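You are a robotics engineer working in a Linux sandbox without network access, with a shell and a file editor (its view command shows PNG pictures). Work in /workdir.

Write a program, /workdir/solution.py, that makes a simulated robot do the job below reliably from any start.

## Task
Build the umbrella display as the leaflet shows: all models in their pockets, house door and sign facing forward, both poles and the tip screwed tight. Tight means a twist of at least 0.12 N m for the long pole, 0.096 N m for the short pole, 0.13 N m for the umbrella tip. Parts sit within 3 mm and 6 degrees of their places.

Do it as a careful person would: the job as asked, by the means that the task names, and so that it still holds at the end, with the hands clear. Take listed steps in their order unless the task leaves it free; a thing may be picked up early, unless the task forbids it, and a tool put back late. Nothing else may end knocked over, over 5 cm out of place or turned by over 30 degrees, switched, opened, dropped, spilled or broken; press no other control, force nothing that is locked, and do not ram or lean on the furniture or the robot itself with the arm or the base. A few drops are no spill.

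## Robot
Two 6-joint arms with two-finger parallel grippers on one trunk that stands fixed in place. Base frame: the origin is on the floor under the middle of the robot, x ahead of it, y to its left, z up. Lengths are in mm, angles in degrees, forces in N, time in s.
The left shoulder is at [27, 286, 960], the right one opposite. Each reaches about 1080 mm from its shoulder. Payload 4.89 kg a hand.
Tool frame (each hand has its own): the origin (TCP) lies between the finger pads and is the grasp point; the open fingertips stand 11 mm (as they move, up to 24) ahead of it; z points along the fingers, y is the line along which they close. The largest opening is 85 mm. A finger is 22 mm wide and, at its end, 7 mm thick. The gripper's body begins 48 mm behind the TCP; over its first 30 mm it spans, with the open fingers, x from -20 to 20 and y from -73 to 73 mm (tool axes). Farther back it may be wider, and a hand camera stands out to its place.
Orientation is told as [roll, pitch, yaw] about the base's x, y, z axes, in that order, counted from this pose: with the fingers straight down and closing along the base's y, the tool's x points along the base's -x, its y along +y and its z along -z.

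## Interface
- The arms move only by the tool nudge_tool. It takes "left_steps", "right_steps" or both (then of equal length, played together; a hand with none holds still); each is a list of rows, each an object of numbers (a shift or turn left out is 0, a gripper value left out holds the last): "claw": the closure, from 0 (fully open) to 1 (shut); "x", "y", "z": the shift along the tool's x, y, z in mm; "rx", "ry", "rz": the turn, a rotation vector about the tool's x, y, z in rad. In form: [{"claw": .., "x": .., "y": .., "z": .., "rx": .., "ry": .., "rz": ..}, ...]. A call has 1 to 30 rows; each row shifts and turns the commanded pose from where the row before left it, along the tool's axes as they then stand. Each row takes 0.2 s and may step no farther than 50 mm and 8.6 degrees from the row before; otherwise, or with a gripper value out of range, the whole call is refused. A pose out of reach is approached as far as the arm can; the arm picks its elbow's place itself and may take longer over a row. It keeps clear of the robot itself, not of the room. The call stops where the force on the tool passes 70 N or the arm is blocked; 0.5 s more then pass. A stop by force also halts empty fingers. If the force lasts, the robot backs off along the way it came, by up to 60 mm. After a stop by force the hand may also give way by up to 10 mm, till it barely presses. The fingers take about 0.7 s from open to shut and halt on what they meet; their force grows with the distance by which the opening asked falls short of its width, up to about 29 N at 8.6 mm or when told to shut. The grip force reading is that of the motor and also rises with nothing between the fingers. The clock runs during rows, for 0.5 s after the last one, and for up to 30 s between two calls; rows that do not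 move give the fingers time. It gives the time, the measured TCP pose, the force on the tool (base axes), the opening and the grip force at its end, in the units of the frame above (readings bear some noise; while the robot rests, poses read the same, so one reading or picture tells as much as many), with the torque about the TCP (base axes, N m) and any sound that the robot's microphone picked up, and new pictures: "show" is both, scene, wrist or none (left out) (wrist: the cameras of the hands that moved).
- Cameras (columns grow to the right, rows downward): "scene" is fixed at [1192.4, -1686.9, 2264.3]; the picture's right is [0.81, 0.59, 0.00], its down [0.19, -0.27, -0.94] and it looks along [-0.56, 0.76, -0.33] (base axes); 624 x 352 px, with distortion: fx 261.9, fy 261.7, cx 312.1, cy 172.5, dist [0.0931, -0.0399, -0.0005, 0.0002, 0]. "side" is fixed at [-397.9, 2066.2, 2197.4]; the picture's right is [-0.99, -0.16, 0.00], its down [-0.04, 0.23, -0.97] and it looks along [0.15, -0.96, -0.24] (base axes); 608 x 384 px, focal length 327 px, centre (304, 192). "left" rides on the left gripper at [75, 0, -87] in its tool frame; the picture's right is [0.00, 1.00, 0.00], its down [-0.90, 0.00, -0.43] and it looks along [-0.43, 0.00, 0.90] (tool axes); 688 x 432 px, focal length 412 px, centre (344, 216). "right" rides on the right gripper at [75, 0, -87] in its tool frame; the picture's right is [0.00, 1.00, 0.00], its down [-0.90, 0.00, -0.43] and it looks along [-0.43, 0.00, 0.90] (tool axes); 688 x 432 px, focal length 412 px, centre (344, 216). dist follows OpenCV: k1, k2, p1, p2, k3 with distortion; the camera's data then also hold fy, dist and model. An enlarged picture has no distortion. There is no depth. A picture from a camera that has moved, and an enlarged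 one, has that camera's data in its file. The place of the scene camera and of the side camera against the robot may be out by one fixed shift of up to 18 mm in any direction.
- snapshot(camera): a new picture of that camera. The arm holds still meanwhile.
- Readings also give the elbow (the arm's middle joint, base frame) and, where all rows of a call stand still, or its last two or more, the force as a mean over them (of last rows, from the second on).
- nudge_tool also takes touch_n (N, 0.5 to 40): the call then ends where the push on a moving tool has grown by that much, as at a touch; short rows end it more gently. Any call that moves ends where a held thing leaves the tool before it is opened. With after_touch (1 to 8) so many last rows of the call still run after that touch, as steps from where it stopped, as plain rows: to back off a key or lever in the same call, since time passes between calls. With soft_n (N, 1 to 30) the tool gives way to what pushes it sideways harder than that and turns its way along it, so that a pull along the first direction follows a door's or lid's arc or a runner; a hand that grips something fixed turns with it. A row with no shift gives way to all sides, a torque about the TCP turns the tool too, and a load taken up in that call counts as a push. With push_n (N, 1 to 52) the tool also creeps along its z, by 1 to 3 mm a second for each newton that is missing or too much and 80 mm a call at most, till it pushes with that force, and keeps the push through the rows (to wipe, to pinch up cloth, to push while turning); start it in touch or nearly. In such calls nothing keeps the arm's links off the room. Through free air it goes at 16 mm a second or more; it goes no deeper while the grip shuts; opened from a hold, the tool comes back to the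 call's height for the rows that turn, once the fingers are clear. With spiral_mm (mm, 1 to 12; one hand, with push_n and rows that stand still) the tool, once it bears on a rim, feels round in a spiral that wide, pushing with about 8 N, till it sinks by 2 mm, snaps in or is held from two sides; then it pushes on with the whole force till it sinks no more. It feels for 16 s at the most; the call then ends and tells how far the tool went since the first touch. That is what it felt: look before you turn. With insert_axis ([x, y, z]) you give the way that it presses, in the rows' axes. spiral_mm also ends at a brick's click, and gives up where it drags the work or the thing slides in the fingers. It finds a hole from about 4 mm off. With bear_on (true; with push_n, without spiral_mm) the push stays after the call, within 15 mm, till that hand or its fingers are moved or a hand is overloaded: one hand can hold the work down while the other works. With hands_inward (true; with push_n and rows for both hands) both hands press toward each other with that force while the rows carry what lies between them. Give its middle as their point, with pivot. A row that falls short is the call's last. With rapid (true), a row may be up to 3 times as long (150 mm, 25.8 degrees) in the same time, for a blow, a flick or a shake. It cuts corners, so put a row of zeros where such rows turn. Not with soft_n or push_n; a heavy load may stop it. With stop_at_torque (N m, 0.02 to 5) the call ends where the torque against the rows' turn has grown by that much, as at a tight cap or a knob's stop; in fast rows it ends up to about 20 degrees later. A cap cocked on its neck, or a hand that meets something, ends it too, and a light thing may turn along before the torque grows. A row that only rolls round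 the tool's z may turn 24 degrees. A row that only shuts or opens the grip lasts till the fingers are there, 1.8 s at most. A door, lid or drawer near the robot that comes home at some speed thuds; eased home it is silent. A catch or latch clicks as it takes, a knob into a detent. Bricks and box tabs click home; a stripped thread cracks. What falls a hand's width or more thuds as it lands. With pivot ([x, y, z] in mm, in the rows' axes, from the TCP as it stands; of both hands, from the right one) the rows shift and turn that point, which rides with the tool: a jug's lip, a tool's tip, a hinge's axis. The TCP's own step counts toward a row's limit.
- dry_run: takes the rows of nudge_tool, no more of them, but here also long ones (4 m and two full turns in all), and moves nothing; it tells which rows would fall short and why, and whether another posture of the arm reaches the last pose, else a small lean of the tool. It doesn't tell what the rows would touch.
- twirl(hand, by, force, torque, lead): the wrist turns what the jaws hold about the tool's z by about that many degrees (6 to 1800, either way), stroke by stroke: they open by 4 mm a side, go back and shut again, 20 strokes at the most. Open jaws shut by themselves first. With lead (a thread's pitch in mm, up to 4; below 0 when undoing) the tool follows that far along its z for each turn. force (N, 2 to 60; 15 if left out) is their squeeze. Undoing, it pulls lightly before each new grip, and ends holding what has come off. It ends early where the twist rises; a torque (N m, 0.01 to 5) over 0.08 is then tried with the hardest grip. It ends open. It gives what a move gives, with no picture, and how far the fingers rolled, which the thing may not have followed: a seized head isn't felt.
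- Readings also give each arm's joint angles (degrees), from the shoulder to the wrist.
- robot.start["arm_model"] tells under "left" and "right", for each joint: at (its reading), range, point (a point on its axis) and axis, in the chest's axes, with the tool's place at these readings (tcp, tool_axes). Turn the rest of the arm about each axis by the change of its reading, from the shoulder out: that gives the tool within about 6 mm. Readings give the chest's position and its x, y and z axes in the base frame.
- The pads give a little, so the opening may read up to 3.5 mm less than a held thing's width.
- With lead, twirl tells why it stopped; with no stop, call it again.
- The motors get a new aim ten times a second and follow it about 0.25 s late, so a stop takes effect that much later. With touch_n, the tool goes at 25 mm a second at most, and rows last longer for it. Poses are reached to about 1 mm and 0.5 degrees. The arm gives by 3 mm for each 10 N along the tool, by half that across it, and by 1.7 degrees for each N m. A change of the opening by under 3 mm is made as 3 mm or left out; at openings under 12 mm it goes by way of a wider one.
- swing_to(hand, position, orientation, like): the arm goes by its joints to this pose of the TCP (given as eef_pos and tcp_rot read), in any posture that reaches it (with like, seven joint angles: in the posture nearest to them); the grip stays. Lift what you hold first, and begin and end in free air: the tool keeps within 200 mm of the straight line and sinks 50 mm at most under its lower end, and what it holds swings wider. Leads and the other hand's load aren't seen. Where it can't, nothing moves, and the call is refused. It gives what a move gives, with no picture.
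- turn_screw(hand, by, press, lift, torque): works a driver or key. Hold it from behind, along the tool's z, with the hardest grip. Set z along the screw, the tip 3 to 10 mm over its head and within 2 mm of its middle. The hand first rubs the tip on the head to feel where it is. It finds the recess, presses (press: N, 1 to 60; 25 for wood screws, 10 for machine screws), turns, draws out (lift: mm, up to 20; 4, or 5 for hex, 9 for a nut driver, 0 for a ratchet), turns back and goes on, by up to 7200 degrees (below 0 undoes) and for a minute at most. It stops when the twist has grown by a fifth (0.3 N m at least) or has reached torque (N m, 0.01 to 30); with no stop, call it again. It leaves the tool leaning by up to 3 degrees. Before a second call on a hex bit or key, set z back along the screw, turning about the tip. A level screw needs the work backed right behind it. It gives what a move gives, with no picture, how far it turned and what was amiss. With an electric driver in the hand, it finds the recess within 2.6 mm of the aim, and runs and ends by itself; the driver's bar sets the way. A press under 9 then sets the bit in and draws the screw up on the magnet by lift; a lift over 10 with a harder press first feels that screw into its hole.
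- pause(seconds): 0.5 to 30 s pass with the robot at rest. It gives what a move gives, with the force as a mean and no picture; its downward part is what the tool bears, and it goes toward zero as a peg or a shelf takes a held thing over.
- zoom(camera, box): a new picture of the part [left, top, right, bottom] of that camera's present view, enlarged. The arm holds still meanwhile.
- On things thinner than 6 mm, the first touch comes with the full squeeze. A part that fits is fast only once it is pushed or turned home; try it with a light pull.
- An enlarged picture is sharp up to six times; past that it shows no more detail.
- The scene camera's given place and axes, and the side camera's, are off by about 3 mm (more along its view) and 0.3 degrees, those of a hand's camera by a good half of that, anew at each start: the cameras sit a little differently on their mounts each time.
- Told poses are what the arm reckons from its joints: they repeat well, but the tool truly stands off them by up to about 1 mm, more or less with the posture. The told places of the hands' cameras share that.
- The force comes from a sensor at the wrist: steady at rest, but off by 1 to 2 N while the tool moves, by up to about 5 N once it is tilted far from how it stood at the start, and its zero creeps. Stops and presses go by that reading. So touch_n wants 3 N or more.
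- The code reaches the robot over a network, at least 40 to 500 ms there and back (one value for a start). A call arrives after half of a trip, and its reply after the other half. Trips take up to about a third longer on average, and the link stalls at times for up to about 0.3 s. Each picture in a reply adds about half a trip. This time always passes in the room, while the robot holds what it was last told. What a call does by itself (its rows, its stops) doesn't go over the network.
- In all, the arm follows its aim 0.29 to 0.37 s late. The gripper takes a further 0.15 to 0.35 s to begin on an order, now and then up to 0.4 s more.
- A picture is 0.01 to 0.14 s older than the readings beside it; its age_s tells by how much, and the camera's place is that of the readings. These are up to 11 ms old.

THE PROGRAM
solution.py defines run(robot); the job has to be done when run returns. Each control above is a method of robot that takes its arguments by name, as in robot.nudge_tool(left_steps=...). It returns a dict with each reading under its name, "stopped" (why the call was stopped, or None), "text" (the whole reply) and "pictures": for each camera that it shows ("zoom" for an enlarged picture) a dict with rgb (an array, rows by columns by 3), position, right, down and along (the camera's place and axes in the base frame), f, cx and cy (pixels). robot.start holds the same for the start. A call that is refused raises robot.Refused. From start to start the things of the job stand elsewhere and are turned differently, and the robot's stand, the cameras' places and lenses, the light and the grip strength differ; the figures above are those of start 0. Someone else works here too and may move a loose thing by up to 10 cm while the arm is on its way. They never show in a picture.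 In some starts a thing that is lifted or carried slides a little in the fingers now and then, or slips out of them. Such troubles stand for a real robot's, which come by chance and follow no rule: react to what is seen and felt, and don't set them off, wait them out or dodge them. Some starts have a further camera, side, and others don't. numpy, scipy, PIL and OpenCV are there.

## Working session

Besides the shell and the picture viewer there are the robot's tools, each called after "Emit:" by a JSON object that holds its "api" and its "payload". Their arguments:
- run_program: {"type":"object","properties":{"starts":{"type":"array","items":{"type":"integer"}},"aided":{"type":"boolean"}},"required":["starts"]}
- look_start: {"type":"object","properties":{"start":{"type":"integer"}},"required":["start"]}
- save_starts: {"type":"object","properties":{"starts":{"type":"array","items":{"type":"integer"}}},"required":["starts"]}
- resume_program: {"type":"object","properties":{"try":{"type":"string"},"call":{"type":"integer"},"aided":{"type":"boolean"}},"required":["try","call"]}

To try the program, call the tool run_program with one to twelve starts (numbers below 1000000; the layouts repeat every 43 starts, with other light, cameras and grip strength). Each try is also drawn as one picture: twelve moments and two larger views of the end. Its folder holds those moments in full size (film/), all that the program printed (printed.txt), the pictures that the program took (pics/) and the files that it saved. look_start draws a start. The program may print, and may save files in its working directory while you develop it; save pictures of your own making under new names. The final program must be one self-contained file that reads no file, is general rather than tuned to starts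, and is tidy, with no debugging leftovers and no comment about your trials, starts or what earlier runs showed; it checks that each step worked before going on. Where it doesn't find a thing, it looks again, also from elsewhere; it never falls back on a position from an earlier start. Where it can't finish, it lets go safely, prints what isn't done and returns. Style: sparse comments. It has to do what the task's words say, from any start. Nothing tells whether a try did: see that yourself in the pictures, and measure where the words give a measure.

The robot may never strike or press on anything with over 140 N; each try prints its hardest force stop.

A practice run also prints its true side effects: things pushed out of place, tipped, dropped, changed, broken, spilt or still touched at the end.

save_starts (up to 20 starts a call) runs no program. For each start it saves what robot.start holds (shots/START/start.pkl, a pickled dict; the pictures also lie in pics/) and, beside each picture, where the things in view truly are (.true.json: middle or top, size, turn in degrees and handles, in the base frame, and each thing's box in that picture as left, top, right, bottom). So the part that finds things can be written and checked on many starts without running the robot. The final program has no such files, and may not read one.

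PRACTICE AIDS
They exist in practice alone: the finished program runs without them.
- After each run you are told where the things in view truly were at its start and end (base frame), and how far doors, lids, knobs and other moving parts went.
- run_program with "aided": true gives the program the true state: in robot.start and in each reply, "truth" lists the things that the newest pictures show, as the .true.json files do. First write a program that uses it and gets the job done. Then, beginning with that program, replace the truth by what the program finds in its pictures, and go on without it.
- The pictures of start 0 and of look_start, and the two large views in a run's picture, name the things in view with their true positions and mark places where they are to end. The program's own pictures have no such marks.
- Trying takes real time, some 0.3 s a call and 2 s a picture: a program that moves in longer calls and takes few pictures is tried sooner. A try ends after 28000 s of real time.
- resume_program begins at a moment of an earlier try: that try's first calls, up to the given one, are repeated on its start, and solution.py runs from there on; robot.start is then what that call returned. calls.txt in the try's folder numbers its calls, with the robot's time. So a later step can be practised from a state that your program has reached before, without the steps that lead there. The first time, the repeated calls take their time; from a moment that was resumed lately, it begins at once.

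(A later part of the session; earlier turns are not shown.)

```bash
cd /workdir && cat build.sh && cat src/b_things.py && ls runs | tail -20
```

```text
#!/bin/bash
# build.sh [dev files...]
cd /workdir
cat src/a_head.py src/b_shapes.py src/b_things.py src/c_vision.py src/c_world.py src/d_arm.py src/e_plan.py src/f_job.py "$@" > solution.py
python -m py_compile solution.py


# ---------------------------------------------------------------- the kit

Grip = namedtuple('Grip', 'axis point width depths cost', defaults=[0])  # axis None: round about z
X, Y, Z = range(3)
BASE_TOP, POCKET_FLOOR, STUD_Y, PEG_STEP, PITCH, THREAD_RUN = 20, 15, 20, 52, 1.25, 5


class Thing:
    """key: the paint by which it is sought. seat: its place on the base. period: the turn about z after which it
    looks the same (0: round). entry: how far it sinks into its pocket or over its stud. falls: other ways it can lie.
    torque: the twist to ask for on its thread. lead: degrees by which a later step drags it round.
    two_faced: only its paint tells front from back. pegged: it comes standing on the pole board."""

    def __init__(self, name, key, solids, seat=None, period=360, entry=0, grips=(), falls=(), torque=0, lead=0,
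                 two_faced=False, pegged=False):
        self.name, self.key, self.model = name, PAINT_NAMES.index(key), Model(*solids)
        self.seat, self.period, self.entry, self.grips = seat, period, entry, grips
        self.torque, self.lead, self.two_faced, self.pegged = torque, lead, two_faced, pegged
        self.paints = sorted({s.paint for s in solids})
        self.stacked = seat is not None and seat[2, 3] >= BASE_TOP
        self.wide = self.model.radius > 80
        self.rests = [np.eye(4)] + [self.on_table(R) for R in falls]
        # A squat thing that is let go in one of these tilted poses drops upright.
        squat = abs(solids[0].corners[:, :2]).max(0).min() > 0.8 * self.model.centre[2]
        self.rocks = [self.on_table(turn(axis, a)) for axis in 'xy' for a in (28, -28) if squat and falls]
        # Propped up by its neighbours, it may lie at any tilt.
        self.props = [shift(z=lift) @ self.on_table(turn('y', tilt) @ turn('z', spin))
                      for lift, tilt in product((0,) if period else (0, 25), range(0, 181, 20))
                      for spin in np.linspace(0, period, 1 + int(period / 22 * math.sin(math.radians(tilt))), False)]
        self.anchor = max((s for s in solids if s.paint == self.key), key=lambda s: s.radius).centre
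        self.skin = np.vstack([s.skin(8) for s in solids])
        self.pose, self.fixed, self.tight = None, False, False

    def on_table(self, R):
        return shift(z=-apply(R, self.model.corners)[:, 2].min()) @ R

    def flipped(self, T):
        """T with the thing's ends changed round."""
        return T @ pose(self.anchor) @ turn('x', 180) @ pose(-self.anchor)

    def headings(self, T, step):
        period = self.period if abs(T[2, 2]) > 0.99 else 360
        return range(0, period or 1, step)


def pocket(x, y):
    return box('teal', x, y, (19.9, 20.03))


def bore(radius, foot, top, sides=16):
    return lathe('black', [(radius, foot), (radius, top)], sides)


def either_way(axis, degrees):
    return [turn(axis, degrees), turn(axis, -degrees)]


def pole_grips(height, depth, length):
    return [Grip(None, (0, 0, height), 16, (depth, 5, 2, 0)),
            Grip(None, (0, 0, 0.6 * height), 16, (5, 2, 0), 4), Grip(None, (0, 0, 9), 16, (5, 2, 0), 6),
            Grip(Z, (0, 0, length / 2), length, (4, 2), 9)]


def make_base():
    return Thing('base', 'green', [
        box('teal', 100, 85, (0, 19.95)), box('green', (-100, 28.3), (-6.9, 85), (19.9, 20)),
        box('sky', (28.3, 100), (-6.9, 85), (19.9, 20)), box('grey', 100, (-47.6, -6.9), (19.9, 20)),
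        pocket((-77, -31.1), (11, 52.7)), pocket((37.3, 67.2), (-0.1, 67.6)), pocket(36.9, (-42.1, -9.6)),
        pocket(55.6, (-77.1, -62)), stud(BASE_TOP, 39.2, (0, STUD_Y))])


def make_board():
    pegs = [lathe('wood', [(3.6, 10), (3.6, 19)], 12, (x, 0)) for x in (-PEG_STEP, 0, PEG_STEP)]
    return Thing('pole board', 'wood', [box('wood', 75, 24.8, (0, 10)), *pegs], period=180)


def make_models():
    house = [box('green', 22.1, 20.1, (1.2, 8)), box('white', 18, 15, (8, 32.1)),
             mirrored('red', Y, [(-19.9, 17, 32.1), (19.9, 17, 32.1), (0, 17, 46.9)]),
             box('teal', 4.1, (-15.3, -14), (8, 23.9)),
             *[box('sky', x, (-15.3, -14), (17.5, 26)) for x in ((7.5, 14.6), (-14.6, -7.5))]]
    hull = [(x, y, z) for x, y in ((0, -30.4), (11.8, -5.6), (10.6, 27.9)) for z in (8, 19.3)]
    boat = [box('sky', 14, 33.1, (1.1, 8)), mirrored('orange', X, hull),
            box('white', 7.6, (-3.7, 15.9), (19.3, 30)), box('black', 7.9, (-4, 8), (23.6, 27.6))]
    sign = [box('teal', 55.3, 7.1, (1.1, 40)), box('white', 53.5, (-7.2, -6), (7.4, 38.4))]
    body = [(x, 12.7, z) for x, z in ((-34, 11.3), (33.8, 11.3), (-34, 21.3), (33.8, 18.9), (15.7, 22))]
    car = [box('grey', 36.2, 15.1, (1.2, 8)), mirrored('blue', Y, body),
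           mirrored('blue', Y, [(-24.3, 12.1, 20), (15.5, 12.1, 20), (-17.2, 11.6, 30.9), (6.1, 11.6, 30.9)]),
           mirrored('black', Y, [(12.8, 10, 23.3), (7.6, 10, 29.3), (5, 10, 26)]),
           mirrored('black', Y, [(-22.3, 10, 23.3), (-18.4, 10, 29.3), (-16, 10, 26)])]
    return [
        Thing('house', 'red', house, shift(-54, 31.9, POCKET_FLOOR), entry=5, two_faced=True,
              grips=[Grip(Y, (0, 0, 36), 34, (12, 7)), Grip(X, (0, 0, 32), 40, (12, 7), 2)],
              falls=either_way('y', 95) + either_way('x', 97) + either_way('y', 143)),
        Thing('boat', 'orange', boat, shift(52.3, 33.8, POCKET_FLOOR), entry=5,
              grips=[Grip(X, (0, 6, 26), 16, (4, 1)), Grip(X, (0, 2, 16), 23.5, (5, 2), 1),
                     Grip(Y, (0, 0, 6), 66, (3, 0), 6)],
              falls=either_way('y', 104) + [turn('x', 180)]),
        Thing('sign', 'teal', sign, shift(0, -69.7, POCKET_FLOOR), entry=5, two_faced=True,
              grips=[Grip(Y, (0, 0, 28), 14, (12, 7)), Grip(Y, (25, 0, 25), 14, (10,), 3),
                     Grip(Y, (-25, 0, 25), 14, (10,), 3), Grip(Z, (0, 0, 20), 40, (4, 0), 6)],
              falls=either_way('x', 90) + either_way('y', 90) + [turn('x', 180)]),
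        Thing('car', 'blue', car, shift(0, -25.9, POCKET_FLOOR), entry=5,
              grips=[Grip(Y, (-1, 0, 18), 26, (7, 3)), Grip(X, (0, 0, 6), 72, (3, 0), 6)],
              falls=either_way('x', 99) + [turn('x', 180)])]


def make_umbrella():
    ring = [lathe('brass', [(15.1, 0), (15.1, 10)], 32), bore(4.5, 9, 10.03), bore(4.5, -0.03, 1)]
    long_pole = [lathe('teal', [(8, 0), (8, 70)]), stud(70, 79), bore(4, -0.03, 1, 12)]
    short_pole = [lathe('white', [(8.1, 0), (8.1, 50)]), stud(50, 77), bore(4, -0.03, 1, 12)]
    dome = [(82.9, 1), (65.2, 21.2), (40.4, 36.6), (13.3, 42.2)]
    panels = [lathe('white', [(r, z + 0.2) for r, z in dome], 8, span=(a, a + 45)) for a in (45, 225)]
    canopy = [lathe('teal', dome, 8), *panels, lathe('teal', [(13, 39), (13, 57)]), bore(4.4, 50, 57.03)]
    tip = [lathe('brass', [(8.8, 0), (8.8, 12.1), (3.9, 18.1)]), lathe('brass', [(3.9, 18.1), (2.9, 30)], 16),
           bore(4, -0.03, 1, 12)]
    rolled = [turn('y', 90)]
    return [
        Thing('foot ring', 'brass', ring, shift(0, STUD_Y, BASE_TOP), period=0, entry=19, falls=rolled,
              grips=[Grip(None, (0, 0, 5), 30, (2.5, 0))]),
        Thing('long pole', 'teal', long_pole, shift(0, STUD_Y, 30), period=0, entry=4, falls=rolled, torque=0.26,
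              grips=pole_grips(58, 12, 79), pegged=True),
        Thing('short pole', 'white', short_pole, shift(0, STUD_Y, 100), period=0, entry=4, falls=rolled, torque=0.26,
              grips=pole_grips(41, 10, 77), pegged=True),
        Thing('canopy', 'teal', canopy, shift(0, STUD_Y, 111.2), period=180, entry=27, lead=2,
              grips=[Grip(None, (0, 0, 51), 26, (5.5, 2))]),
        Thing('tip', 'brass', tip, shift(0, STUD_Y, 168), period=0, entry=4, falls=rolled, torque=0.2,
              grips=[Grip(None, (0, 0, 7), 17.6, (4.5, 2, 0, -2.5)), Grip(None, (0, 0, 29), 8, (4,), 9),
                     Grip(Z, (0, 0, 15), 30, (4, 2), 9)])]


def make_surroundings():
    """The room that the leaning leaflet takes, from its front edge back, and the next station, from the base."""
    leaflet = mirrored('white', X, [(225, -1.5, 0), (225, 122, 270), (225, 150, 270), (225, 200, 0)])
    station = [box('white', (-800, -455), y, (0, height)) for y, height in (((-330, 150), 75), ((150, 400), 280))]
    return Thing('leaflet', 'white', [leaflet]), Thing('next station', 'white', station)
044_start118
044_start120
044_start123
044_start126
044_start128
044_start166
044_start209
044_start75
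044_start77
044_start80
044_start83
044_start85
045_start123
045_start126
045_start166
045_start209
045_start40
045_start83
046_start40
047_start40
```

```bash
cd /workdir && cat src/f_job.py
```

```text
# ---------------------------------------------------------------- the job

LENS = np.array([75.0, 0, -87])
TIGHT = 0.16  # N m, above what any of the threads needs
ATTEMPTS = 16
NEIGHBOUR_TRAY = 70  # mm by which the next station's small things reach beyond it
SHADE = 135  # mm round the stud in which the canopy keeps the hand from the table
PECKS = [(0, 0), (1.3, 0), (-1.3, 0), (0.6, 1.2), (-0.6, -1.2), (-0.6, 1.2), (0.6, -1.2),
         (2.6, 0), (-2.6, 0), (0, 2.3), (0, -2.3), (4, 0), (-4, 0)]  # mm along and across the line of sight


class Job:
    def __init__(self, robot):
        self.robot = robot
        self.arms = self.left, self.right = Arm(robot, 'left'), Arm(robot, 'right')
        self.base, self.board = make_base(), make_board()
        self.models, self.umbrella = make_models(), make_umbrella()
        self.parts = self.models + self.umbrella
        self.base.fixed = True
        self.leaflet, self.neighbour = make_surroundings()
        self.kit = [self.base, self.board, *self.parts]
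        self.things = [*self.kit, self.leaflet, self.neighbour]
        self.clutter = np.zeros(MAP_SIZE, bool)
        self.table_top = self.current = self.seen_from_above = None
        self.rooms, self.misses = {}, 0

    def scene(self, *without):
        loads = [(arm.load.model, arm.at @ arm.hold) for arm in self.arms if arm.load and arm.load not in without]
        return [(t.model, t.pose) for t in self.things if t.pose is not None and t not in without] + loads

    def room(self, *without):
        placed = [t for t in self.things if t.pose is not None and t not in without]
        key = tuple((t.name, t.pose.round(2).tobytes()) for t in placed)
        if key not in self.rooms:
            self.rooms = {key: Room([(t.model, t.pose) for t in placed], self.clutter)}
        return self.rooms[key]

    # ---- moving

    def travel(self, arm, goal):
        way = route(arm, self.room(), goal)
        if way is None:
            raise Trouble('no clear way for the %s hand' % arm.hand)
        stopped = arm.follow(way)
        if stopped:
            raise Trouble(stopped)

    def park(self, arm):
        home = shift(400, 620 * arm.side, 1100) @ turn('z', 25 * arm.side) @ DOWN
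        if gap(arm.at, home) > 10:
            self.travel(arm, home)

    def go(self, arm, goal):
        self.park(self.right if arm is self.left else self.left)
        self.travel(arm, goal)

    def rise(self, arm, height=HOVER):
        reachable = [h for h in (height, height * 0.7, height * 0.4) if arm.joints(shift(z=h) @ arm.aim, 4) is not None]
        stopped = arm.line(shift(z=max(reachable, default=20)) @ arm.aim, 10)
        if stopped not in (None, FELL_SHORT):
            raise Trouble(stopped)

    def let_go(self, arm):
        part = arm.load
        part.pose, arm.load = arm.at @ arm.hold, None
        arm.grip(arm.grip_width + 6)
        self.rise(arm)

    # ---- looking

    def snap(self, arm):
        return View(self.robot.snapshot(camera=arm.hand)['pictures'][arm.hand], arm)

    def look(self, arm, part=None):
        """A new view; things other than the part that it shows to have moved are found again."""
        view = self.snap(arm)
        self.track_base(view)
        for thing in [self.board, *self.parts]:
            if thing is part or thing.fixed or thing.pose is None:
                continue
            others = self.scene(thing)
            score, shown = agreement([view], thing.model, thing.pose, others)
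            if shown > 0.6 and score < 0.15:
                score, T = search(thing, [view], others, self.hints(thing))
                if score > GOOD + 0.1:
                    thing.pose = T
        return view

    def hints(self, thing):
        poses = [] if thing.pose is None else [thing.pose]
        if thing is self.current:
            poses += self.seats(thing)[:1]
        if thing.pegged and self.board.pose is not None:
            poses += [self.board.pose @ shift(x, 0, 10) for x in (-PEG_STEP, 0, PEG_STEP)]
        return poses

    def stack(self):
        return [self.base] + [part for part in self.umbrella if part.fixed]

    def move_base(self, T):
        move = T @ inv(self.base.pose)
        for thing in self.things:
            if thing.fixed:
                thing.pose = twist(untwist(move @ thing.pose))

    def level_base(self, T):
        self.move_base(shift(*T[:2, 3], TABLE) @ turn('z', heading(T)))

    def fit_base(self, views, reaches=(4, 2, 1, 0.6), arm=None):
        """Fits the base and the stack on its stud to the views; returns how well each view bears that out."""
        stack = self.stack()
        self.level_base(self.base.pose)
        spread = (5, 5, 0.3, 0.1, 0.1, 3) if arm else (4, 4, 0.7, 0.2, 0.2, 3)
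        own = [(t.model, t.pose) for t in stack]
        self.move_base(align(views, own, self.scene(*stack), self.base.pose, spread, reaches, arm) @ self.base.pose)
        seen = [[agreement([view], t.model, t.pose, self.scene(t)) for t in stack if t.wide] for view in views]
        return [max((score for score, shown in row if shown > 0.2), default=None) for row in seen]

    def track_base(self, view):
        """Follows the base, which stands loose, as far as the view shows it."""
        before = self.base.pose
        score, = self.fit_base([view])
        if score is not None and score < 0.3:
            found, T = search(self.base, [view], self.scene(*[t for t in self.things if t.fixed]))
            if found > 0.3:
                self.level_base(T)
                score, = self.fit_base([view])
        if score is None or score < 0.3:
            self.move_base(before)
        if score is not None and score < 0.15:
            raise BaseLost('the base is not where it was')

    def sweep(self, round_):
        """Views of the whole work top; later rounds look from other sides."""
        views = []
        stations = (320, 480, 640, 800) if round_ == 0 else (780, 620, 460)
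        for x, (arm, y) in product(stations, ((self.left, 280), (self.right, -110))):
            yaw = (0, 100, -100)[round_ % 3]
            self.travel(arm, shift(x, y + 60 * arm.side * (round_ > 0), 1080) @ turn('z', yaw) @ DOWN)
            views.append(self.snap(arm))
        return views

    def calibrate(self, arm):
        """Finds how the camera truly sits on the hand, from views all round the base."""
        for _ in range(3):
            options = list(vantages(arm, self.room(), self.base.pose[:3, 3] + (0, 0, BASE_TOP), 180, (0, 15, 30, 45)))
            views = []
            for T in sorted(diverse(options, 6), key=lambda T: arm.joints(T)[5]):
                self.go(arm, T)
                views.append(self.snap(arm))
            before = arm.lens_fix
            scores = [s or 0 for s in self.fit_base(views, (8, 4, 2, 1, 0.6, 0.6), arm)]
            if len(scores) > 2 and min(scores) > 0.12 and np.median(scores) > 0.35:
                arm.calibrated, self.seen_from_above = True, self.base.pose
                return views
            arm.lens_fix = before
            self.find_base()
        raise Trouble('the camera could not be calibrated')

    def find_base(self):
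        others = self.scene(*[t for t in self.things if t.fixed])
        views = []
        for round_ in range(3):
            views += self.sweep(round_)
            for arm in self.arms:
                if arm.table_colour is None:
                    arm.table_colour = np.median([v.rgb[:300:4, ::4] for v in views if v.arm is arm], axis=(0, 1, 2))
            score, T = search(self.base, views, others)
            if score > 0.25:
                if self.base.pose is None:
                    self.base.pose = T
                self.level_base(T)
                return views
        raise Trouble('the base was not found')

    def survey(self):
        views = self.find_base()
        own = [(self.base.model, self.base.pose)]
        for arm in self.arms:
            its_views = [v for v in views if v.arm is arm]
            align(its_views, own, [], self.base.pose, (1, 1, 0.1, 0.1, 0.1, 0.3), (8, 4, 2, 1), arm)
        self.leaflet.pose = find_leaflet(views, self.base.pose, self.scene())
        self.neighbour.pose = self.base.pose @ shift(NEIGHBOUR_TRAY)
        for round_ in range(3):
            missing = sorted((t for t in self.kit if t.pose is None), key=lambda t: -t.model.radius)
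            latest = self.sweep(round_) if missing and round_ else views
            for thing in missing:
                self.find(thing, latest, 0.3)
        self.neighbour.pose = self.base.pose
        self.clutter, self.rooms = find_clutter(views, self.scene()), {}
        corners = np.vstack([apply(t.pose, t.model.corners) for t in self.kit if t.pose is not None])
        self.table_top = cv2.convexHull((corners[:, 1::-1] - MAP_ORIGIN[::-1]).astype(np.int32))
        self.calibrate(self.left)

    def find(self, thing, views, least):
        """Searches the views for the thing, upright first; its pose is taken over if it scores more than least."""
        others, hints, perch = self.scene(thing), self.hints(thing), self.perch(thing)

        def loosened(score, T):
            if T is None:
                return score, T
            free, U = refine(thing, T, views, others, LEANING)
            return (free, U) if free > score + (angle(T, U) / 100 - 0.02 if len(views) == 2 else 0.1) else (score, T)

        score, T = loosened(*search(thing, views, others, hints))
        if len(thing.rests) > 1 and (score < 0.65 or T[2, 2] < 0.95 or thing.model.radius < 20):
            score, T = best_of((score, T), loosened(*search(thing, views, others, hints, thing.rests)))
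        if perch:
            raised = [shift(z=perch) @ rest for rest in thing.rests]
            score, T = best_of((score, T), loosened(*search(thing, views, others, (), raised)))
        if score < 0.65 and thing is self.current:
            propped = loosened(*search(thing, views, others, (), thing.props, LEANING))
            score, T = propped if propped[0] > score + 0.1 else (score, T)
        if score > 0 and thing.torque and T[2, 2] < 0.85:
            score, T = best_of((score, T), loosened(*refine(thing, thing.flipped(T), views, others)))
        if thing.key == WHITE:  # the table and the floor fit that paint too
            score -= 0.25 * (1 - score)
        if score > least:
            thing.pose = T
        return score

    def view_of(self, part, stand_off, earlier):
        """Takes a view of the part from the best side that the earlier views have not used."""
        centre = apply(part.pose, part.model.centre)
        targets = apply(part.pose, part.skin[::max(len(part.skin) // 50, 1)])
        others, options = self.scene(part), []
        for arm in self.arms:
            for lean, T in vantages(arm, self.room(), centre, stand_off):
                eye = apply(T, LENS)
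                distances = norm(targets - eye)
                hidden = (cast(eye, (targets - eye) / distances[:, None], others)[0] < distances - 1).mean()
                cost = lean / 15 + 6 * hidden + angle(T, arm.at) / 200 + gap(T, arm.at) / 600 + 1.5 * (arm.side < 0)
                cost += sum(max(0, 3 - norm(eye - v.lens[:3, 3]) / 50) for v in earlier)
                if part.two_faced:
                    cost -= 6 * min(abs((centre - eye) @ part.pose[:3, Y]) / norm(centre - eye), 0.55)
                options.append((cost, arm, T))
        if not options:
            if stand_off > 350:
                raise Trouble('no camera gets a view of the %s' % part.name)
            return self.view_of(part, stand_off + 50, earlier)
        _, arm, T = min(options, key=lambda o: o[0])
        self.go(arm, T)
        if arm.width < 80:
            arm.grip(85)
        return self.look(arm, part)

    def inspect(self, part):
        """Looks till two near views agree on the part's pose, wherever it has got to."""
        near = 75 + part.model.radius * 0.8
        for round_ in range(4):
            views, seen, misses = [], [], 0
            while part.pose is not None and len(views) < 8 and misses < 4:
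                stand_off, before = 260 if misses == 2 else near, part.pose
                views.append(self.view_of(part, stand_off, views[-3:]))
                pair = [*seen[-1:], views[-1]]
                if seen and self.find(part, pair, GOOD) > GOOD and self.sure(part, pair):
                    return pair
                if self.find(part, views[-1:], 0.35) <= 0.35:
                    misses += 1
                elif gap(before, part.pose) > 60 or stand_off > near:
                    seen, misses = [], 0
                else:
                    seen.append(views[-1])
            part.pose = None
            if round_ < 3:
                self.find(part, self.sweep(round_), 0.3)
        raise Stuck('the %s was not found' % part.name)

    def sure(self, part, views):
        others = self.scene(part)
        if min(agreement([view], part.model, part.pose, others)[0] for view in views) < 0.33:
            return False
        if part.torque and part.pose[2, 2] < 0.85:
            ends = [refine(part, T, views, others)[0] for T in (part.pose, part.flipped(part.pose))]
            return ends[0] > ends[1] + 0.03
        return not part.two_faced or facing(part, part.pose, views, others) > 35

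    def fit_hold(self, arm, view, move, spread, reaches):
        """Agreement and hold that fit the view, from the present hold moved about the pads; z is up."""
        part, across = arm.load, view.tool[:3, Y]
        ahead = np.cross(across, UP) / norm(np.cross(across, UP))
        pads = apply(view.tool, (0, 0, fingertip(arm.width) - 8))
        frame = pose(pads, np.column_stack([ahead, across, np.cross(ahead, across)]))
        others, start = self.scene(part), frame @ move @ inv(frame) @ view.tool @ arm.hold
        T = align([view], [(part.model, start)], others, frame, spread, reaches) @ start
        if not part.period:
            T = T @ turn('z', -heading(inv(start) @ T))
        return agreement([view], part.model, T, others)[0], inv(view.tool) @ T

    def check_hold(self, arm):
        """Measures the load anew: sideways always, as the fingers have play, else if it has slid.
        Returns the new view, or None if the load is not to be made out in it."""
        part, view = arm.load, self.look(arm)
        if abs(arm.width - arm.grip_width) > 3:
            raise Trouble('the %s has slipped from its grip' % part.name)

        def best(moves, spread, reaches):
            trials = [self.fit_hold(arm, view, move, spread, reaches) for move in moves]
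            return max(trials, key=lambda t: t[0] - gap(t[1], arm.hold) / 100 - angle(t[1], arm.hold) / 100)

        still = stayed(arm.hold_view, view, part.model, arm.hold) > 0.6
        before = agreement([view], part.model, view.tool @ arm.hold, self.scene(part))[0]
        score, hold = best([shift(y=y) for y in (0, 1.3, -1.3)], (0.03, 1, 0.03, 0.4, 0.03, 0.03), (2, 1.2, 0.6, 0.6))
        if score > before - 0.03:
< truncated lines 307-419 >
...    self.misses = 0
            if direct:
                self.insert(plan.arm, part)
            else:
                self.set_down(plan.arm, [plan.goal])

    def drag(self, part):
        """Draws a part that the fingers can't get round away from its neighbours."""
        arm, T, move = plan_drag(self.arms, self.room(part), part)
        arm.grip(0)
        self.go(arm, shift(z=HOVER) @ T)
        if not arm.toward(shift(z=6) @ T, 4, touch_n=5) and self.lower(arm, 12):
            arm.line(move @ arm.aim, 2, push_n=5, insert_axis=arm.downward())
            arm.resync()
        self.rise(arm)

    def follow_up(self, part, pick, views):
        """The pick pose put right by new views of the part."""
        score, T = refine(part, part.pose, views, self.scene(part), (3, 3, 0.4, 0.5, 0.5, 4))
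        if score < 0.3 or gap(T, part.pose) > 6:
            raise Trouble('the %s has moved' % part.name)
        move = T @ inv(part.pose)
        centre = apply(part.pose, part.model.centre)
        part.pose = T
        return pose(apply(move, centre)) @ turn('z', heading(move)) @ pose(-centre) @ pick

    def take(self, part, plan):
        arm, pick, part.pose = plan.arm, plan.pick, plan.lying
        ideal = inv(pick) @ part.pose
        top = apply(part.pose, part.model.corners)[:, 2].max()
        height = max(top + 8 - (pick @ shift(z=fingertip(plan.grip.width)))[2, 3], 30)
        arm.grip(plan.opening)
        self.go(arm, shift(z=min(height, HOVER)) @ pick)
        pick = self.follow_up(part, pick, [self.look(arm, part)])
        arm.toward(shift(z=arm.at[2, 3] - pick[2, 3]) @ pick, 5)
        if arm.toward(pick, 4, touch_n=6):
            if arm.at[2, 3] - pick[2, 3] > 2:
                raise Trouble('the fingers met something on the way to the %s' % part.name)
            pick = shift(z=arm.at[2, 3] + 1 - pick[2, 3]) @ pick
        view = self.look(arm, part)
        better = self.follow_up(part, pick, [view])
        arm.settle(shift(*(better - pick)[:2, 3]) @ pick)
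        arm.grip(0)
        if not -4.5 < arm.width - plan.grip.width < 3:
            arm.grip(plan.opening)
            raise Trouble('the fingers did not shut on the %s as they should' % part.name)
        slip = untwist(inv(arm.at) @ levelled(part, part.pose) @ inv(ideal)) * (1, 0, 1, 0, 1, 0)
        arm.load, arm.hold, arm.grip_width, part.pose = part, twist(slip) @ ideal, arm.width, None
        arm.lay, arm.hold_view = pose(rot=plan.lying[:3, :3]), self.snap(arm)
        arm.hold = self.fit_hold(arm, arm.hold_view, np.eye(4), (1, 0.8, 0.12, 0.2, 0.3, 1), (2.5, 1.5, 0.8, 0.6))[1]
        self.rise(arm, 30)

    def lower(self, arm, depth, force=4, step=1.2):
        """Lowers the hand by that much or to a touch; returns whether it touched."""
        return arm.line(shift(z=-depth) @ arm.aim, step, touch_n=force)

    def ease(self, arm, free):
        """Gives way to what pushes on the hand, but for a light bearing."""
        for _ in range(4):
            push = arm.force - free
            push[2] = max(push[2] - 2, 0)
            if norm(push) < 2:
                return
            arm.line(pose(push * (0.17, 0.17, 0.22)) @ arm.aim, 1)

    def is_caught(self, arm, free):
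        """Whether the load is held from both sides, as by a stud in its bore."""
        middle, pushes = arm.aim, []
        for side in (1, -1):
            arm.line(middle @ shift(y=2 * side), 1, rest=3)
            pushes.append((free - arm.force) @ middle[:3, Y] * side)
        arm.line(middle, 1)
        return min(pushes) > 1 and sum(pushes) > 3.5

    def bring(self, arm, goals, height):
        """Brings the load over the best of the goals and measures it there; returns that goal's index."""
        part = arm.load
        for _ in range(3):
            roll = arm.joints(arm.aim, 4)
            options = goals()
            goal = placing(arm, self.room(), part, arm.hold, arm.grip_width, options, 0 if roll is None else roll[5])[1]
            if goal is None:
                raise Trouble('the %s can not be set down as it is held' % part.name)
            index = next(i for i, G in enumerate(options) if G is goal)
            over = shift(z=height) @ goal @ inv(arm.hold)
            self.go(arm, self.beside(arm, over) if part.wide and height > 40 else over)
            self.check_hold(arm)
            now = shift(z=height) @ goals()[index] @ inv(arm.hold)
            if gap(now, over) < 5 and angle(now, over) < 3:
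                if gap(arm.at, now) > 20:
                    self.travel(arm, now)
                return index
        raise Trouble('the %s keeps moving' % part.name)

    def beside(self, arm, T):
        """A pose near T from which the camera sees the base past a wide load."""
        options = [T @ shift(y=side) for side in (150, -150)]
        options = [U for U in options if arm.joints(U) is not None and route(arm, self.room(), U)
                   and self.room().above(apply(U @ arm.hold, arm.load.skin), 25, 10)]
        return min(options, key=lambda U: gap(U, arm.at), default=T)

    def set_down(self, arm, goals):
        goal = goals[self.bring(arm, lambda: goals, 25)]
        free = arm.force
        if not arm.toward(shift(z=5) @ goal @ inv(arm.hold), 4, touch_n=5):
            self.lower(arm, 12)
        self.ease(arm, free)
        self.let_go(arm)

    def insert(self, arm, part):
        """Sets the load into its place, feeling along the line of sight, where one camera is least sure."""
        index = self.bring(arm, lambda: self.seats(part), part.entry + 22)

        def over(height):
            return shift(z=height) @ self.seats(part)[index] @ inv(arm.hold)

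        arm.toward(over(part.entry + 20), 5)
        sight = (apply(over(0), arm.hold[:3, 3]) - apply(over(0), LENS)) * (1, 1, 0)
        sight /= norm(sight)
        for along, across in PECKS:
            aside = pose(sight * along + np.cross(UP, sight) * across)
            if arm.toward(aside @ over(part.entry + 7), 3, touch_n=5):
                raise Trouble('the %s met something above its place' % part.name)
            view = self.check_hold(arm)
            if view is None:
                raise Trouble('the %s is not seen in the hand' % part.name)
            arm.settle(aside @ self.seat_shift(view, sight) @ over(part.entry + 3), arm.hold[:3, 3])
            free = arm.force
            if self.sink(arm, part, lambda: arm.at[2, 3] - over(0)[2, 3], free):
                self.ease(arm, free)
                if part.stacked and part.period:
                    self.true_up(arm, self.seats(part)[index])
                self.let_go(arm)
                return
            arm.line(shift(z=over(part.entry + 6)[2, 3] - arm.at[2, 3]) @ arm.aim, 3)
        raise Trouble('the %s does not go in' % part.name)

    def sink(self, arm, part, short, free):
        """Lowers the load from just above its place; returns whether it went in."""
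        if part.torque:
            self.lower(arm, short() + 5, 3, 0.5)
            self.ease(arm, free)
            return self.is_caught(arm, free)
        self.lower(arm, short() + 6)
        if short() > 2:
            self.lower(arm, short() + 4, 9)
            self.ease(arm, free)
        if 2 < short() < part.entry - 4:
            arm.press(8, 2)
            self.ease(arm, free)
        return short() < 2.8 or part.entry - short() > 7

    def true_up(self, arm, goal):
        """Turns the load about its stud to face as the goal does."""
        self.check_hold(arm)
        T = arm.at @ arm.hold
        error = heading(inv(T) @ goal)
        if abs(error) > 1.2:
            arm.toward(T @ turn('z', error) @ inv(arm.hold))

    def screw(self, part):
        """Takes hold of a part that stands on its thread, from straight above, and tightens it."""
        grip, room = part.grips[0], self.room(part)
        above = max(self.offset(part, part.pose)[1], 0)
        reach = shift(z=above - THREAD_RUN + grip.point[2] - grip.depths[0] + fingertip(grip.width)) @ DOWN
        for arm in self.arms:
            goal = placing(arm, room, part, inv(reach), grip.width + 6, self.seats(part))[1]
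            if goal is not None:
                break
        else:
            raise Trouble('no hand reaches over the %s' % part.name)
        spot = inv(self.base.pose) @ goal @ reach
        arm.grip(grip.width + 14)
        self.go(arm, shift(z=HOVER) @ goal @ reach)
        self.look(arm, part)
        arm.toward(shift(z=HOVER - 2) @ self.base.pose @ spot, 5)
        if arm.toward(self.base.pose @ spot, 4, touch_n=5):
            raise Trouble('the fingers met something beside the %s' % part.name)
        arm.settle(self.base.pose @ spot)
        arm.grip(0)
        if abs(arm.width - grip.width) > 4:
            arm.grip(grip.width + 14)
            raise Trouble('the fingers did not find the %s' % part.name)
        part.tight = self.twirl(arm, part) or self.twirl(arm, part)
        part.pose = self.base.pose @ part.seat
        arm.grip(grip.width + 14)
        self.rise(arm)

    def twirl(self, arm, part):
        """Screws the part on by some three turns; returns whether a twist that is tight enough ended that."""
        reply = arm.read(self.robot.twirl(hand=arm.hand, by=1020, force=15, torque=part.torque, lead=PITCH))
        arm.aim = arm.at.copy()
        why = reply['stopped'] or ''
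        reached = re.search(r'about ([\d.]+) N m', why)
        return 'torque asked for' in why or bool(reached and float(reached[1]) >= TIGHT)

    def recover(self):
        """Gets the hands free and clear after a trouble."""
        for arm in self.arms:
            arm.resync()
            if arm.load and arm.width < arm.grip_width - 8:
                part, arm.load = arm.load, None
                part.pose = arm.at @ arm.hold
                if gap(part.pose, self.seats(part)[0]) > 15:
                    part.pose = shift(*part.pose[:2, 3], support(part.pose[:3, 3], self.scene(part)))
            if arm.at[2, 3] < 1000:
                self.rise(arm)
            if arm.load:
                arm.grip_width = arm.width
                self.put_down(arm)

    def put_down(self, arm):
        """Lays the load on free table in any way that its hold allows."""
        part = arm.load
        goals = self.stopovers(part, part.rests + [part.on_table(arm.lay)], 2)
        for lift in (0, 4, 10, 20):
            raised = [shift(z=lift) @ goal for goal in goals]
            if placing(arm, self.room(), part, arm.hold, arm.grip_width, raised)[1] is not None:
                break
        self.set_down(arm, raised)

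    def advance(self, part):
        """Looks at the part and takes the next step that it needs; returns whether it needed none."""
        views = self.inspect(part)
        if self.is_home(part) and (part.tight or not part.torque):
            self.fit_base(views)
            part.fixed, self.seen_from_above = True, self.base.pose
            if part.stacked:
                seat = self.base.pose @ part.seat
                part.pose = seat @ turn('z', heading(inv(seat) @ part.pose))
        elif self.is_on_thread(part):
            self.screw(part)
        else:
            self.transfer(part, *self.choose(part))
        return part.fixed

    def withdraw(self, part):
        """Looks at the part and moves it off other parts and away from the stud; returns whether it lay so already."""
        self.inspect(part)
        if not self.is_shaded(part) and not self.perch(part):
            return True
        self.transfer(part, self.plan_stopover(part), False)
        return False

    def persist(self, step, part):
        """Repeats the step, recovering from troubles, till it is done; returns whether it is."""
        self.current, trouble, patience, done = part, None, ATTEMPTS, False
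        while patience > 0 and not done:
            patience -= 1
            try:
                if trouble:
                    self.recover()
                if isinstance(trouble, BaseLost):
                    self.find_base()
                trouble = None
                done = step(part)
            except (Trouble, self.robot.Refused) as why:
                print('%s: %s' % (part.name, why))
                trouble = why
                patience -= 4 * isinstance(why, Stuck)
        if trouble:
            self.recover()
        return done

    def install(self, part):
        return part.fixed or self.persist(self.advance, part)

    def review(self, parts):
        """Looks at the display from three sides; a part not seen in its place no longer counts as done."""
        views = []
        for _ in range(3):
            views.append(self.view_of(self.base, 200, views))
        for part in parts:
            if part.fixed:
                others = self.scene(part)
                score, shown = agreement(views, part.model, part.pose, others)
                better, T = refine(part, part.pose, views, others)
                beside, _, _, spin = self.offset(part, T)
                in_place = beside < 3 and min(spin, 180 - spin) < 6 if better > GOOD else score > 0.2
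                part.fixed = in_place or shown < 0.5

    def crown(self, canopy, tip):
        """Puts on the canopy and the tip; the canopy comes off again if the tip has got under it."""
        for round_ in range(2):
            self.persist(self.withdraw, tip)
            if not self.install(canopy) or self.install(tip):
                return
            if round_ == 0 and self.is_shaded(tip) and tip.pose[2, 3] < canopy.pose[2, 3]:
                canopy.fixed = False
                self.persist(self.withdraw, canopy)

    def build(self):
        """The leaflet's steps in order; the models are checked before the canopy covers them, and at the end."""
        self.survey()
        for part in filter(self.perch, self.parts):
            self.persist(self.withdraw, part)
        *stem, canopy, tip = self.umbrella
        for round_ in range(2):
            for part in self.models + stem:
                if not self.install(part) and part.stacked:
                    return
            if round_ == 0:
                self.review(self.models)
        self.crown(canopy, tip)
        standing = [part for part in self.models if part.fixed]
        self.review(self.parts)
        for part in standing:
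            self.install(part)

    def empty_hands(self):
        for arm in self.arms:
            if arm.load:
                arm.resync()
                self.lower(arm, 300, step=5)
                self.let_go(arm)

    def retire(self):
        for arm in self.arms:
            self.park(arm)


def run(robot):
    job = Job(robot)
    for step in (job.build, job.recover, job.empty_hands, job.retire):
        try:
            step()
        except Exception as why:
            print('Stopped:', why)
    missing = [part.name for part in job.parts if not part.fixed]
    print('Not done: ' + ', '.join(missing) if missing else 'The display is built.')
```

```bash
cd /workdir && sed -i 's/falls=rolled, torque=0.26,/falls=rolled, torque=0.28,/; s/falls=rolled, torque=0.2,/falls=rolled, torque=0.185,/' src/b_things.py && grep -n "torque=" src/b_things.py && ./build.sh && awk 'length>120' solution.py | wc -l && wc -l solution.py && tail -12 solution.py && cp -r src src_048 && cp solution.py final_candidate_2.py && sed -n 300,425p src/f_job.py
```

```text
16:    def __init__(self, name, key, solids, seat=None, period=360, entry=0, grips=(), falls=(), torque=0, lead=0,
123:        Thing('long pole', 'teal', long_pole, shift(0, STUD_Y, 30), period=0, entry=4, falls=rolled, torque=0.28,
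125:        Thing('short pole', 'white', short_pole, shift(0, STUD_Y, 100), period=0, entry=4, falls=rolled, torque=0.28,
129:        Thing('tip', 'brass', tip, shift(0, STUD_Y, 168), period=0, entry=4, falls=rolled, torque=0.185,
0
1856 solution.py
            self.park(arm)


def run(robot):
    job = Job(robot)
    for step in (job.build, job.recover, job.empty_hands, job.retire):
        try:
            step()
        except Exception as why:
            print('Stopped:', why)
    missing = [part.name for part in job.parts if not part.fixed]
    print('Not done: ' + ', '.join(missing) if missing else 'The display is built.')
            trials = [self.fit_hold(arm, view, move, spread, reaches) for move in moves]
            return max(trials, key=lambda t: t[0] - gap(t[1], arm.hold) / 100 - angle(t[1], arm.hold) / 100)

        still = stayed(arm.hold_view, view, part.model, arm.hold) > 0.6
        before = agreement([view], part.model, view.tool @ arm.hold, self.scene(part))[0]
        score, hold = best([shift(y=y) for y in (0, 1.3, -1.3)], (0.03, 1, 0.03, 0.4, 0.03, 0.03), (2, 1.2, 0.6, 0.6))
        if score > before - 0.03:
            arm.hold, before = hold, score
        if not still:
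            moves = [shift(z=z) @ turn('y', a) for z, a in product((0, -4, -8, 4), (0, -7, 7))]
            score, hold = best(moves, (0.12, 0.4, 3, 0.5, 2, 5), (4, 2, 1, 0.6, 0.6))
            if score > max(before + 0.1 + angle(hold, arm.hold) / 100, 0.4):
                arm.hold, arm.hold_view = hold, view
            elif before < 0.08:
                return None
        return view

    def seat_shift(self, view, sight):
        """How far the base and its topmost stud stand beside their reckoned place.
        A level view can't tell how far off they are, so there the last look from above counts."""
        frame = pose(self.base.pose[:3, 3], np.column_stack([sight, np.cross(UP, sight), UP]))
        move = np.eye(4)

        def fitted(things, spread, reaches):
            own = [(t.model, move @ t.pose) for t in things]
            return align([view], own, self.scene(*things), frame, (*spread, 0.01, 0.01, 0.01), reaches) @ move

        if view.lens[2, 2] > -0.6:
            drift = (self.seen_from_above - self.base.pose)[:3, 3]
            move = pose(sight * (drift @ sight) * (norm(drift) < 7))
            move = fitted(self.stack(), (0.05, 2, 0.5), (4, 2, 1, 0.6))
        for pole in [part for part in self.stack() if part.torque][-1:]:
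            move = fitted([pole], (0.5, 0.5, 0.1), (1.2, 0.8, 0.6))
        return shift(*move[:2, 3])

    # ---- handling

    def seats(self, part):
        """The poses in which the part may be let go on the base; a thread holds it above its seat."""
        seat = self.base.pose @ part.seat @ shift(z=THREAD_RUN if part.torque else 0)
        return [seat @ turn('z', yaw + part.lead) for yaw in range(0, 360, part.period or 10)]

    def offset(self, part, T):
        """How far T is beside and above the part's seat, how far it leans and how far it is turned."""
        E = inv(self.base.pose @ part.seat) @ T
        spin = (heading(E) + part.period / 2) % part.period - part.period / 2 if part.period else 0
        return norm(E[:2, 3]), E[2, 3], math.degrees(math.acos(min(E[2, 2], 1))), abs(spin)

    def is_home(self, part):
        beside, above, lean, spin = self.offset(part, part.pose)
        return beside < 2.3 and -3 < above < 2 and lean < 4 and spin < 5.5

    def is_on_thread(self, part):
        beside, above, lean, _ = self.offset(part, part.pose)
        return part.torque and beside < 2.5 and -2 < above < THREAD_RUN + 2.2 and lean < 12

    def is_shaded(self, part):
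        return part.pose is not None and self.offset(part, part.pose)[0] < SHADE

    def perch(self, part):
        """The height of the loose part on which this one lies; 0 if there is none."""
        loose = [other for other in self.parts if other is not part and other.pose is not None and not other.fixed]
        below = [other for other in loose if part.pose is not None and lies_on(part, other)]
        return max((apply(t.pose, t.model.corners)[:, 2].max() - TABLE for t in below), default=0)

    def stopovers(self, part, rests, count):
        """Poses on free table, handy for both arms."""
        free = np.zeros(MAP_SIZE, np.uint8)
        cv2.fillConvexPoly(free, self.table_top, 1)
        room = cv2.distanceTransform((self.room(part).heights[1] <= TABLE).astype(np.uint8), cv2.DIST_L2, 5)
        reach = norm(part.model.corners - part.model.centre).max()
        x, y = np.mgrid[:MAP_SIZE[0], :MAP_SIZE[1]] + MAP_ORIGIN[:, None, None]
        from_stud = norm(np.dstack([x, y]) - apply(self.base.pose, (0, STUD_Y, 0))[:2])
        cost = np.hypot(x - 520, y - 60) / 8 + np.maximum(reach + 55 - room, 0)
        cost += 3 * np.maximum(SHADE + 25 - from_stud, 0)
        cost[(cv2.distanceTransform(free, cv2.DIST_L2, 5) < 0.6 * reach + 5) | (room < reach + 6)] = np.inf
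        goals = []
        for _ in range(count):
            cell = np.unravel_index(cost.argmin(), cost.shape)
            if np.isfinite(cost[cell]):
                for rest, yaw in product(rests, range(0, 360, 30)):
                    middle = apply(rest, part.model.centre)
                    goals.append(shift(x[cell], y[cell], TABLE) @ turn('z', yaw) @ shift(-middle[0], -middle[1]) @ rest)
                cost[np.hypot(x - x[cell], y - y[cell]) < 70] = np.inf
        return goals

    def plan_stopover(self, part):
        """A move to where the part can be taken better: upright if possible, else one turn nearer to that."""
        room, upright = self.room(part), self.stopovers(part, part.rests[:1] + part.rocks, 2)
        plan = part.name != 'tip' and plan_move(self.arms, room, part, part.pose, upright)
        goals = self.stopovers(part, part.rests[1:], 1)
        while not plan and goals:
            plan = plan_move(self.arms, room, part, part.pose, goals)
            if plan is None:
                break
            if not any(plan_move(self.arms, room, part, plan.goal, onward) for onward in (self.seats(part), upright)):
                goals, plan = [G for G in goals if G is not plan.goal], None
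        return plan

    def choose(self, part):
        """The next move for the part, if there is one, and whether it leads straight to its place."""
        plan = plan_move(self.arms, self.room(part), part, part.pose, self.seats(part))
        if plan and plan.cost < (6 if part.rocks else 12):
            return plan, True
        detour = self.plan_stopover(part)
        if plan and not (detour and detour.cost + 3 <= plan.cost):
            return plan, True
        return detour, False

    def transfer(self, part, plan, direct):
        part.tight = False
        if plan is None or self.misses >= 3:
            self.misses = 0
            self.drag(part)
        elif direct and not plan.arm.calibrated:
            self.calibrate(plan.arm)
        else:
            self.misses += 1
            self.take(part, plan)
            self.misses = 0
            if direct:
                self.insert(plan.arm, part)
            else:
                self.set_down(plan.arm, [plan.goal])

    def drag(self, part):
```

```bash
cd /workdir && cat show.sh; cat dev/t_cyaw.py
```

```text
#!/bin/bash
f=$1/log.txt; [ -f $f ] || f=$1/printed.txt
grep -v 'changed by as much' $f | sed -e 's/  */ /g' -e 's/\[ /[/g' -e 's/ \]/]/g' -e 's/ [0-9]*s\]/]/' -e "s/'hand': //; s/'force': 15, //; s/, 'lead': 1.25//; s/the \(left\|right\) tool went since the first touch/went/; s/nudge_tool {'push_n': 8, /{/" | cut -c1-200
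import pickle, glob, re, sys
for d in sys.argv[1:]:
    f = open(d + '/replies.pkl', 'rb'); T = {}; ev = []; pend = None
    def cy(): return (T['umbrella canopy']['yaw'] - T['display base']['yaw'] + 90) % 180 - 90
    tw = []; before = None
    while True:
        try: k, kw, o = pickle.load(f)
        except EOFError: break
        for t in o.get('truth', []): T[t['name']] = t
        if k == 'twirl':
            if kw['torque'] < 0.205 and before is None and len(tw) >= 2 and T['umbrella canopy']['centre'][2] > 850: before = cy()
            w = o['stopped'] or '-'; m = re.search(r'about ([\d.]+)', w)
            if w != '-': tw.append('%.0f/%d:%s' % (o['fingers rolled'], o['strokes'], 'T' if 'asked for' in w else m[1] if m else w[:40]))
    if before is not None: print(d[5:], 'before %.0f after %.0f drag %.0f' % (before, cy(), cy() - before), ' '.join(tw), 'tip', T['umbrella tip']['yaw'] - T['display base']['yaw'])
```

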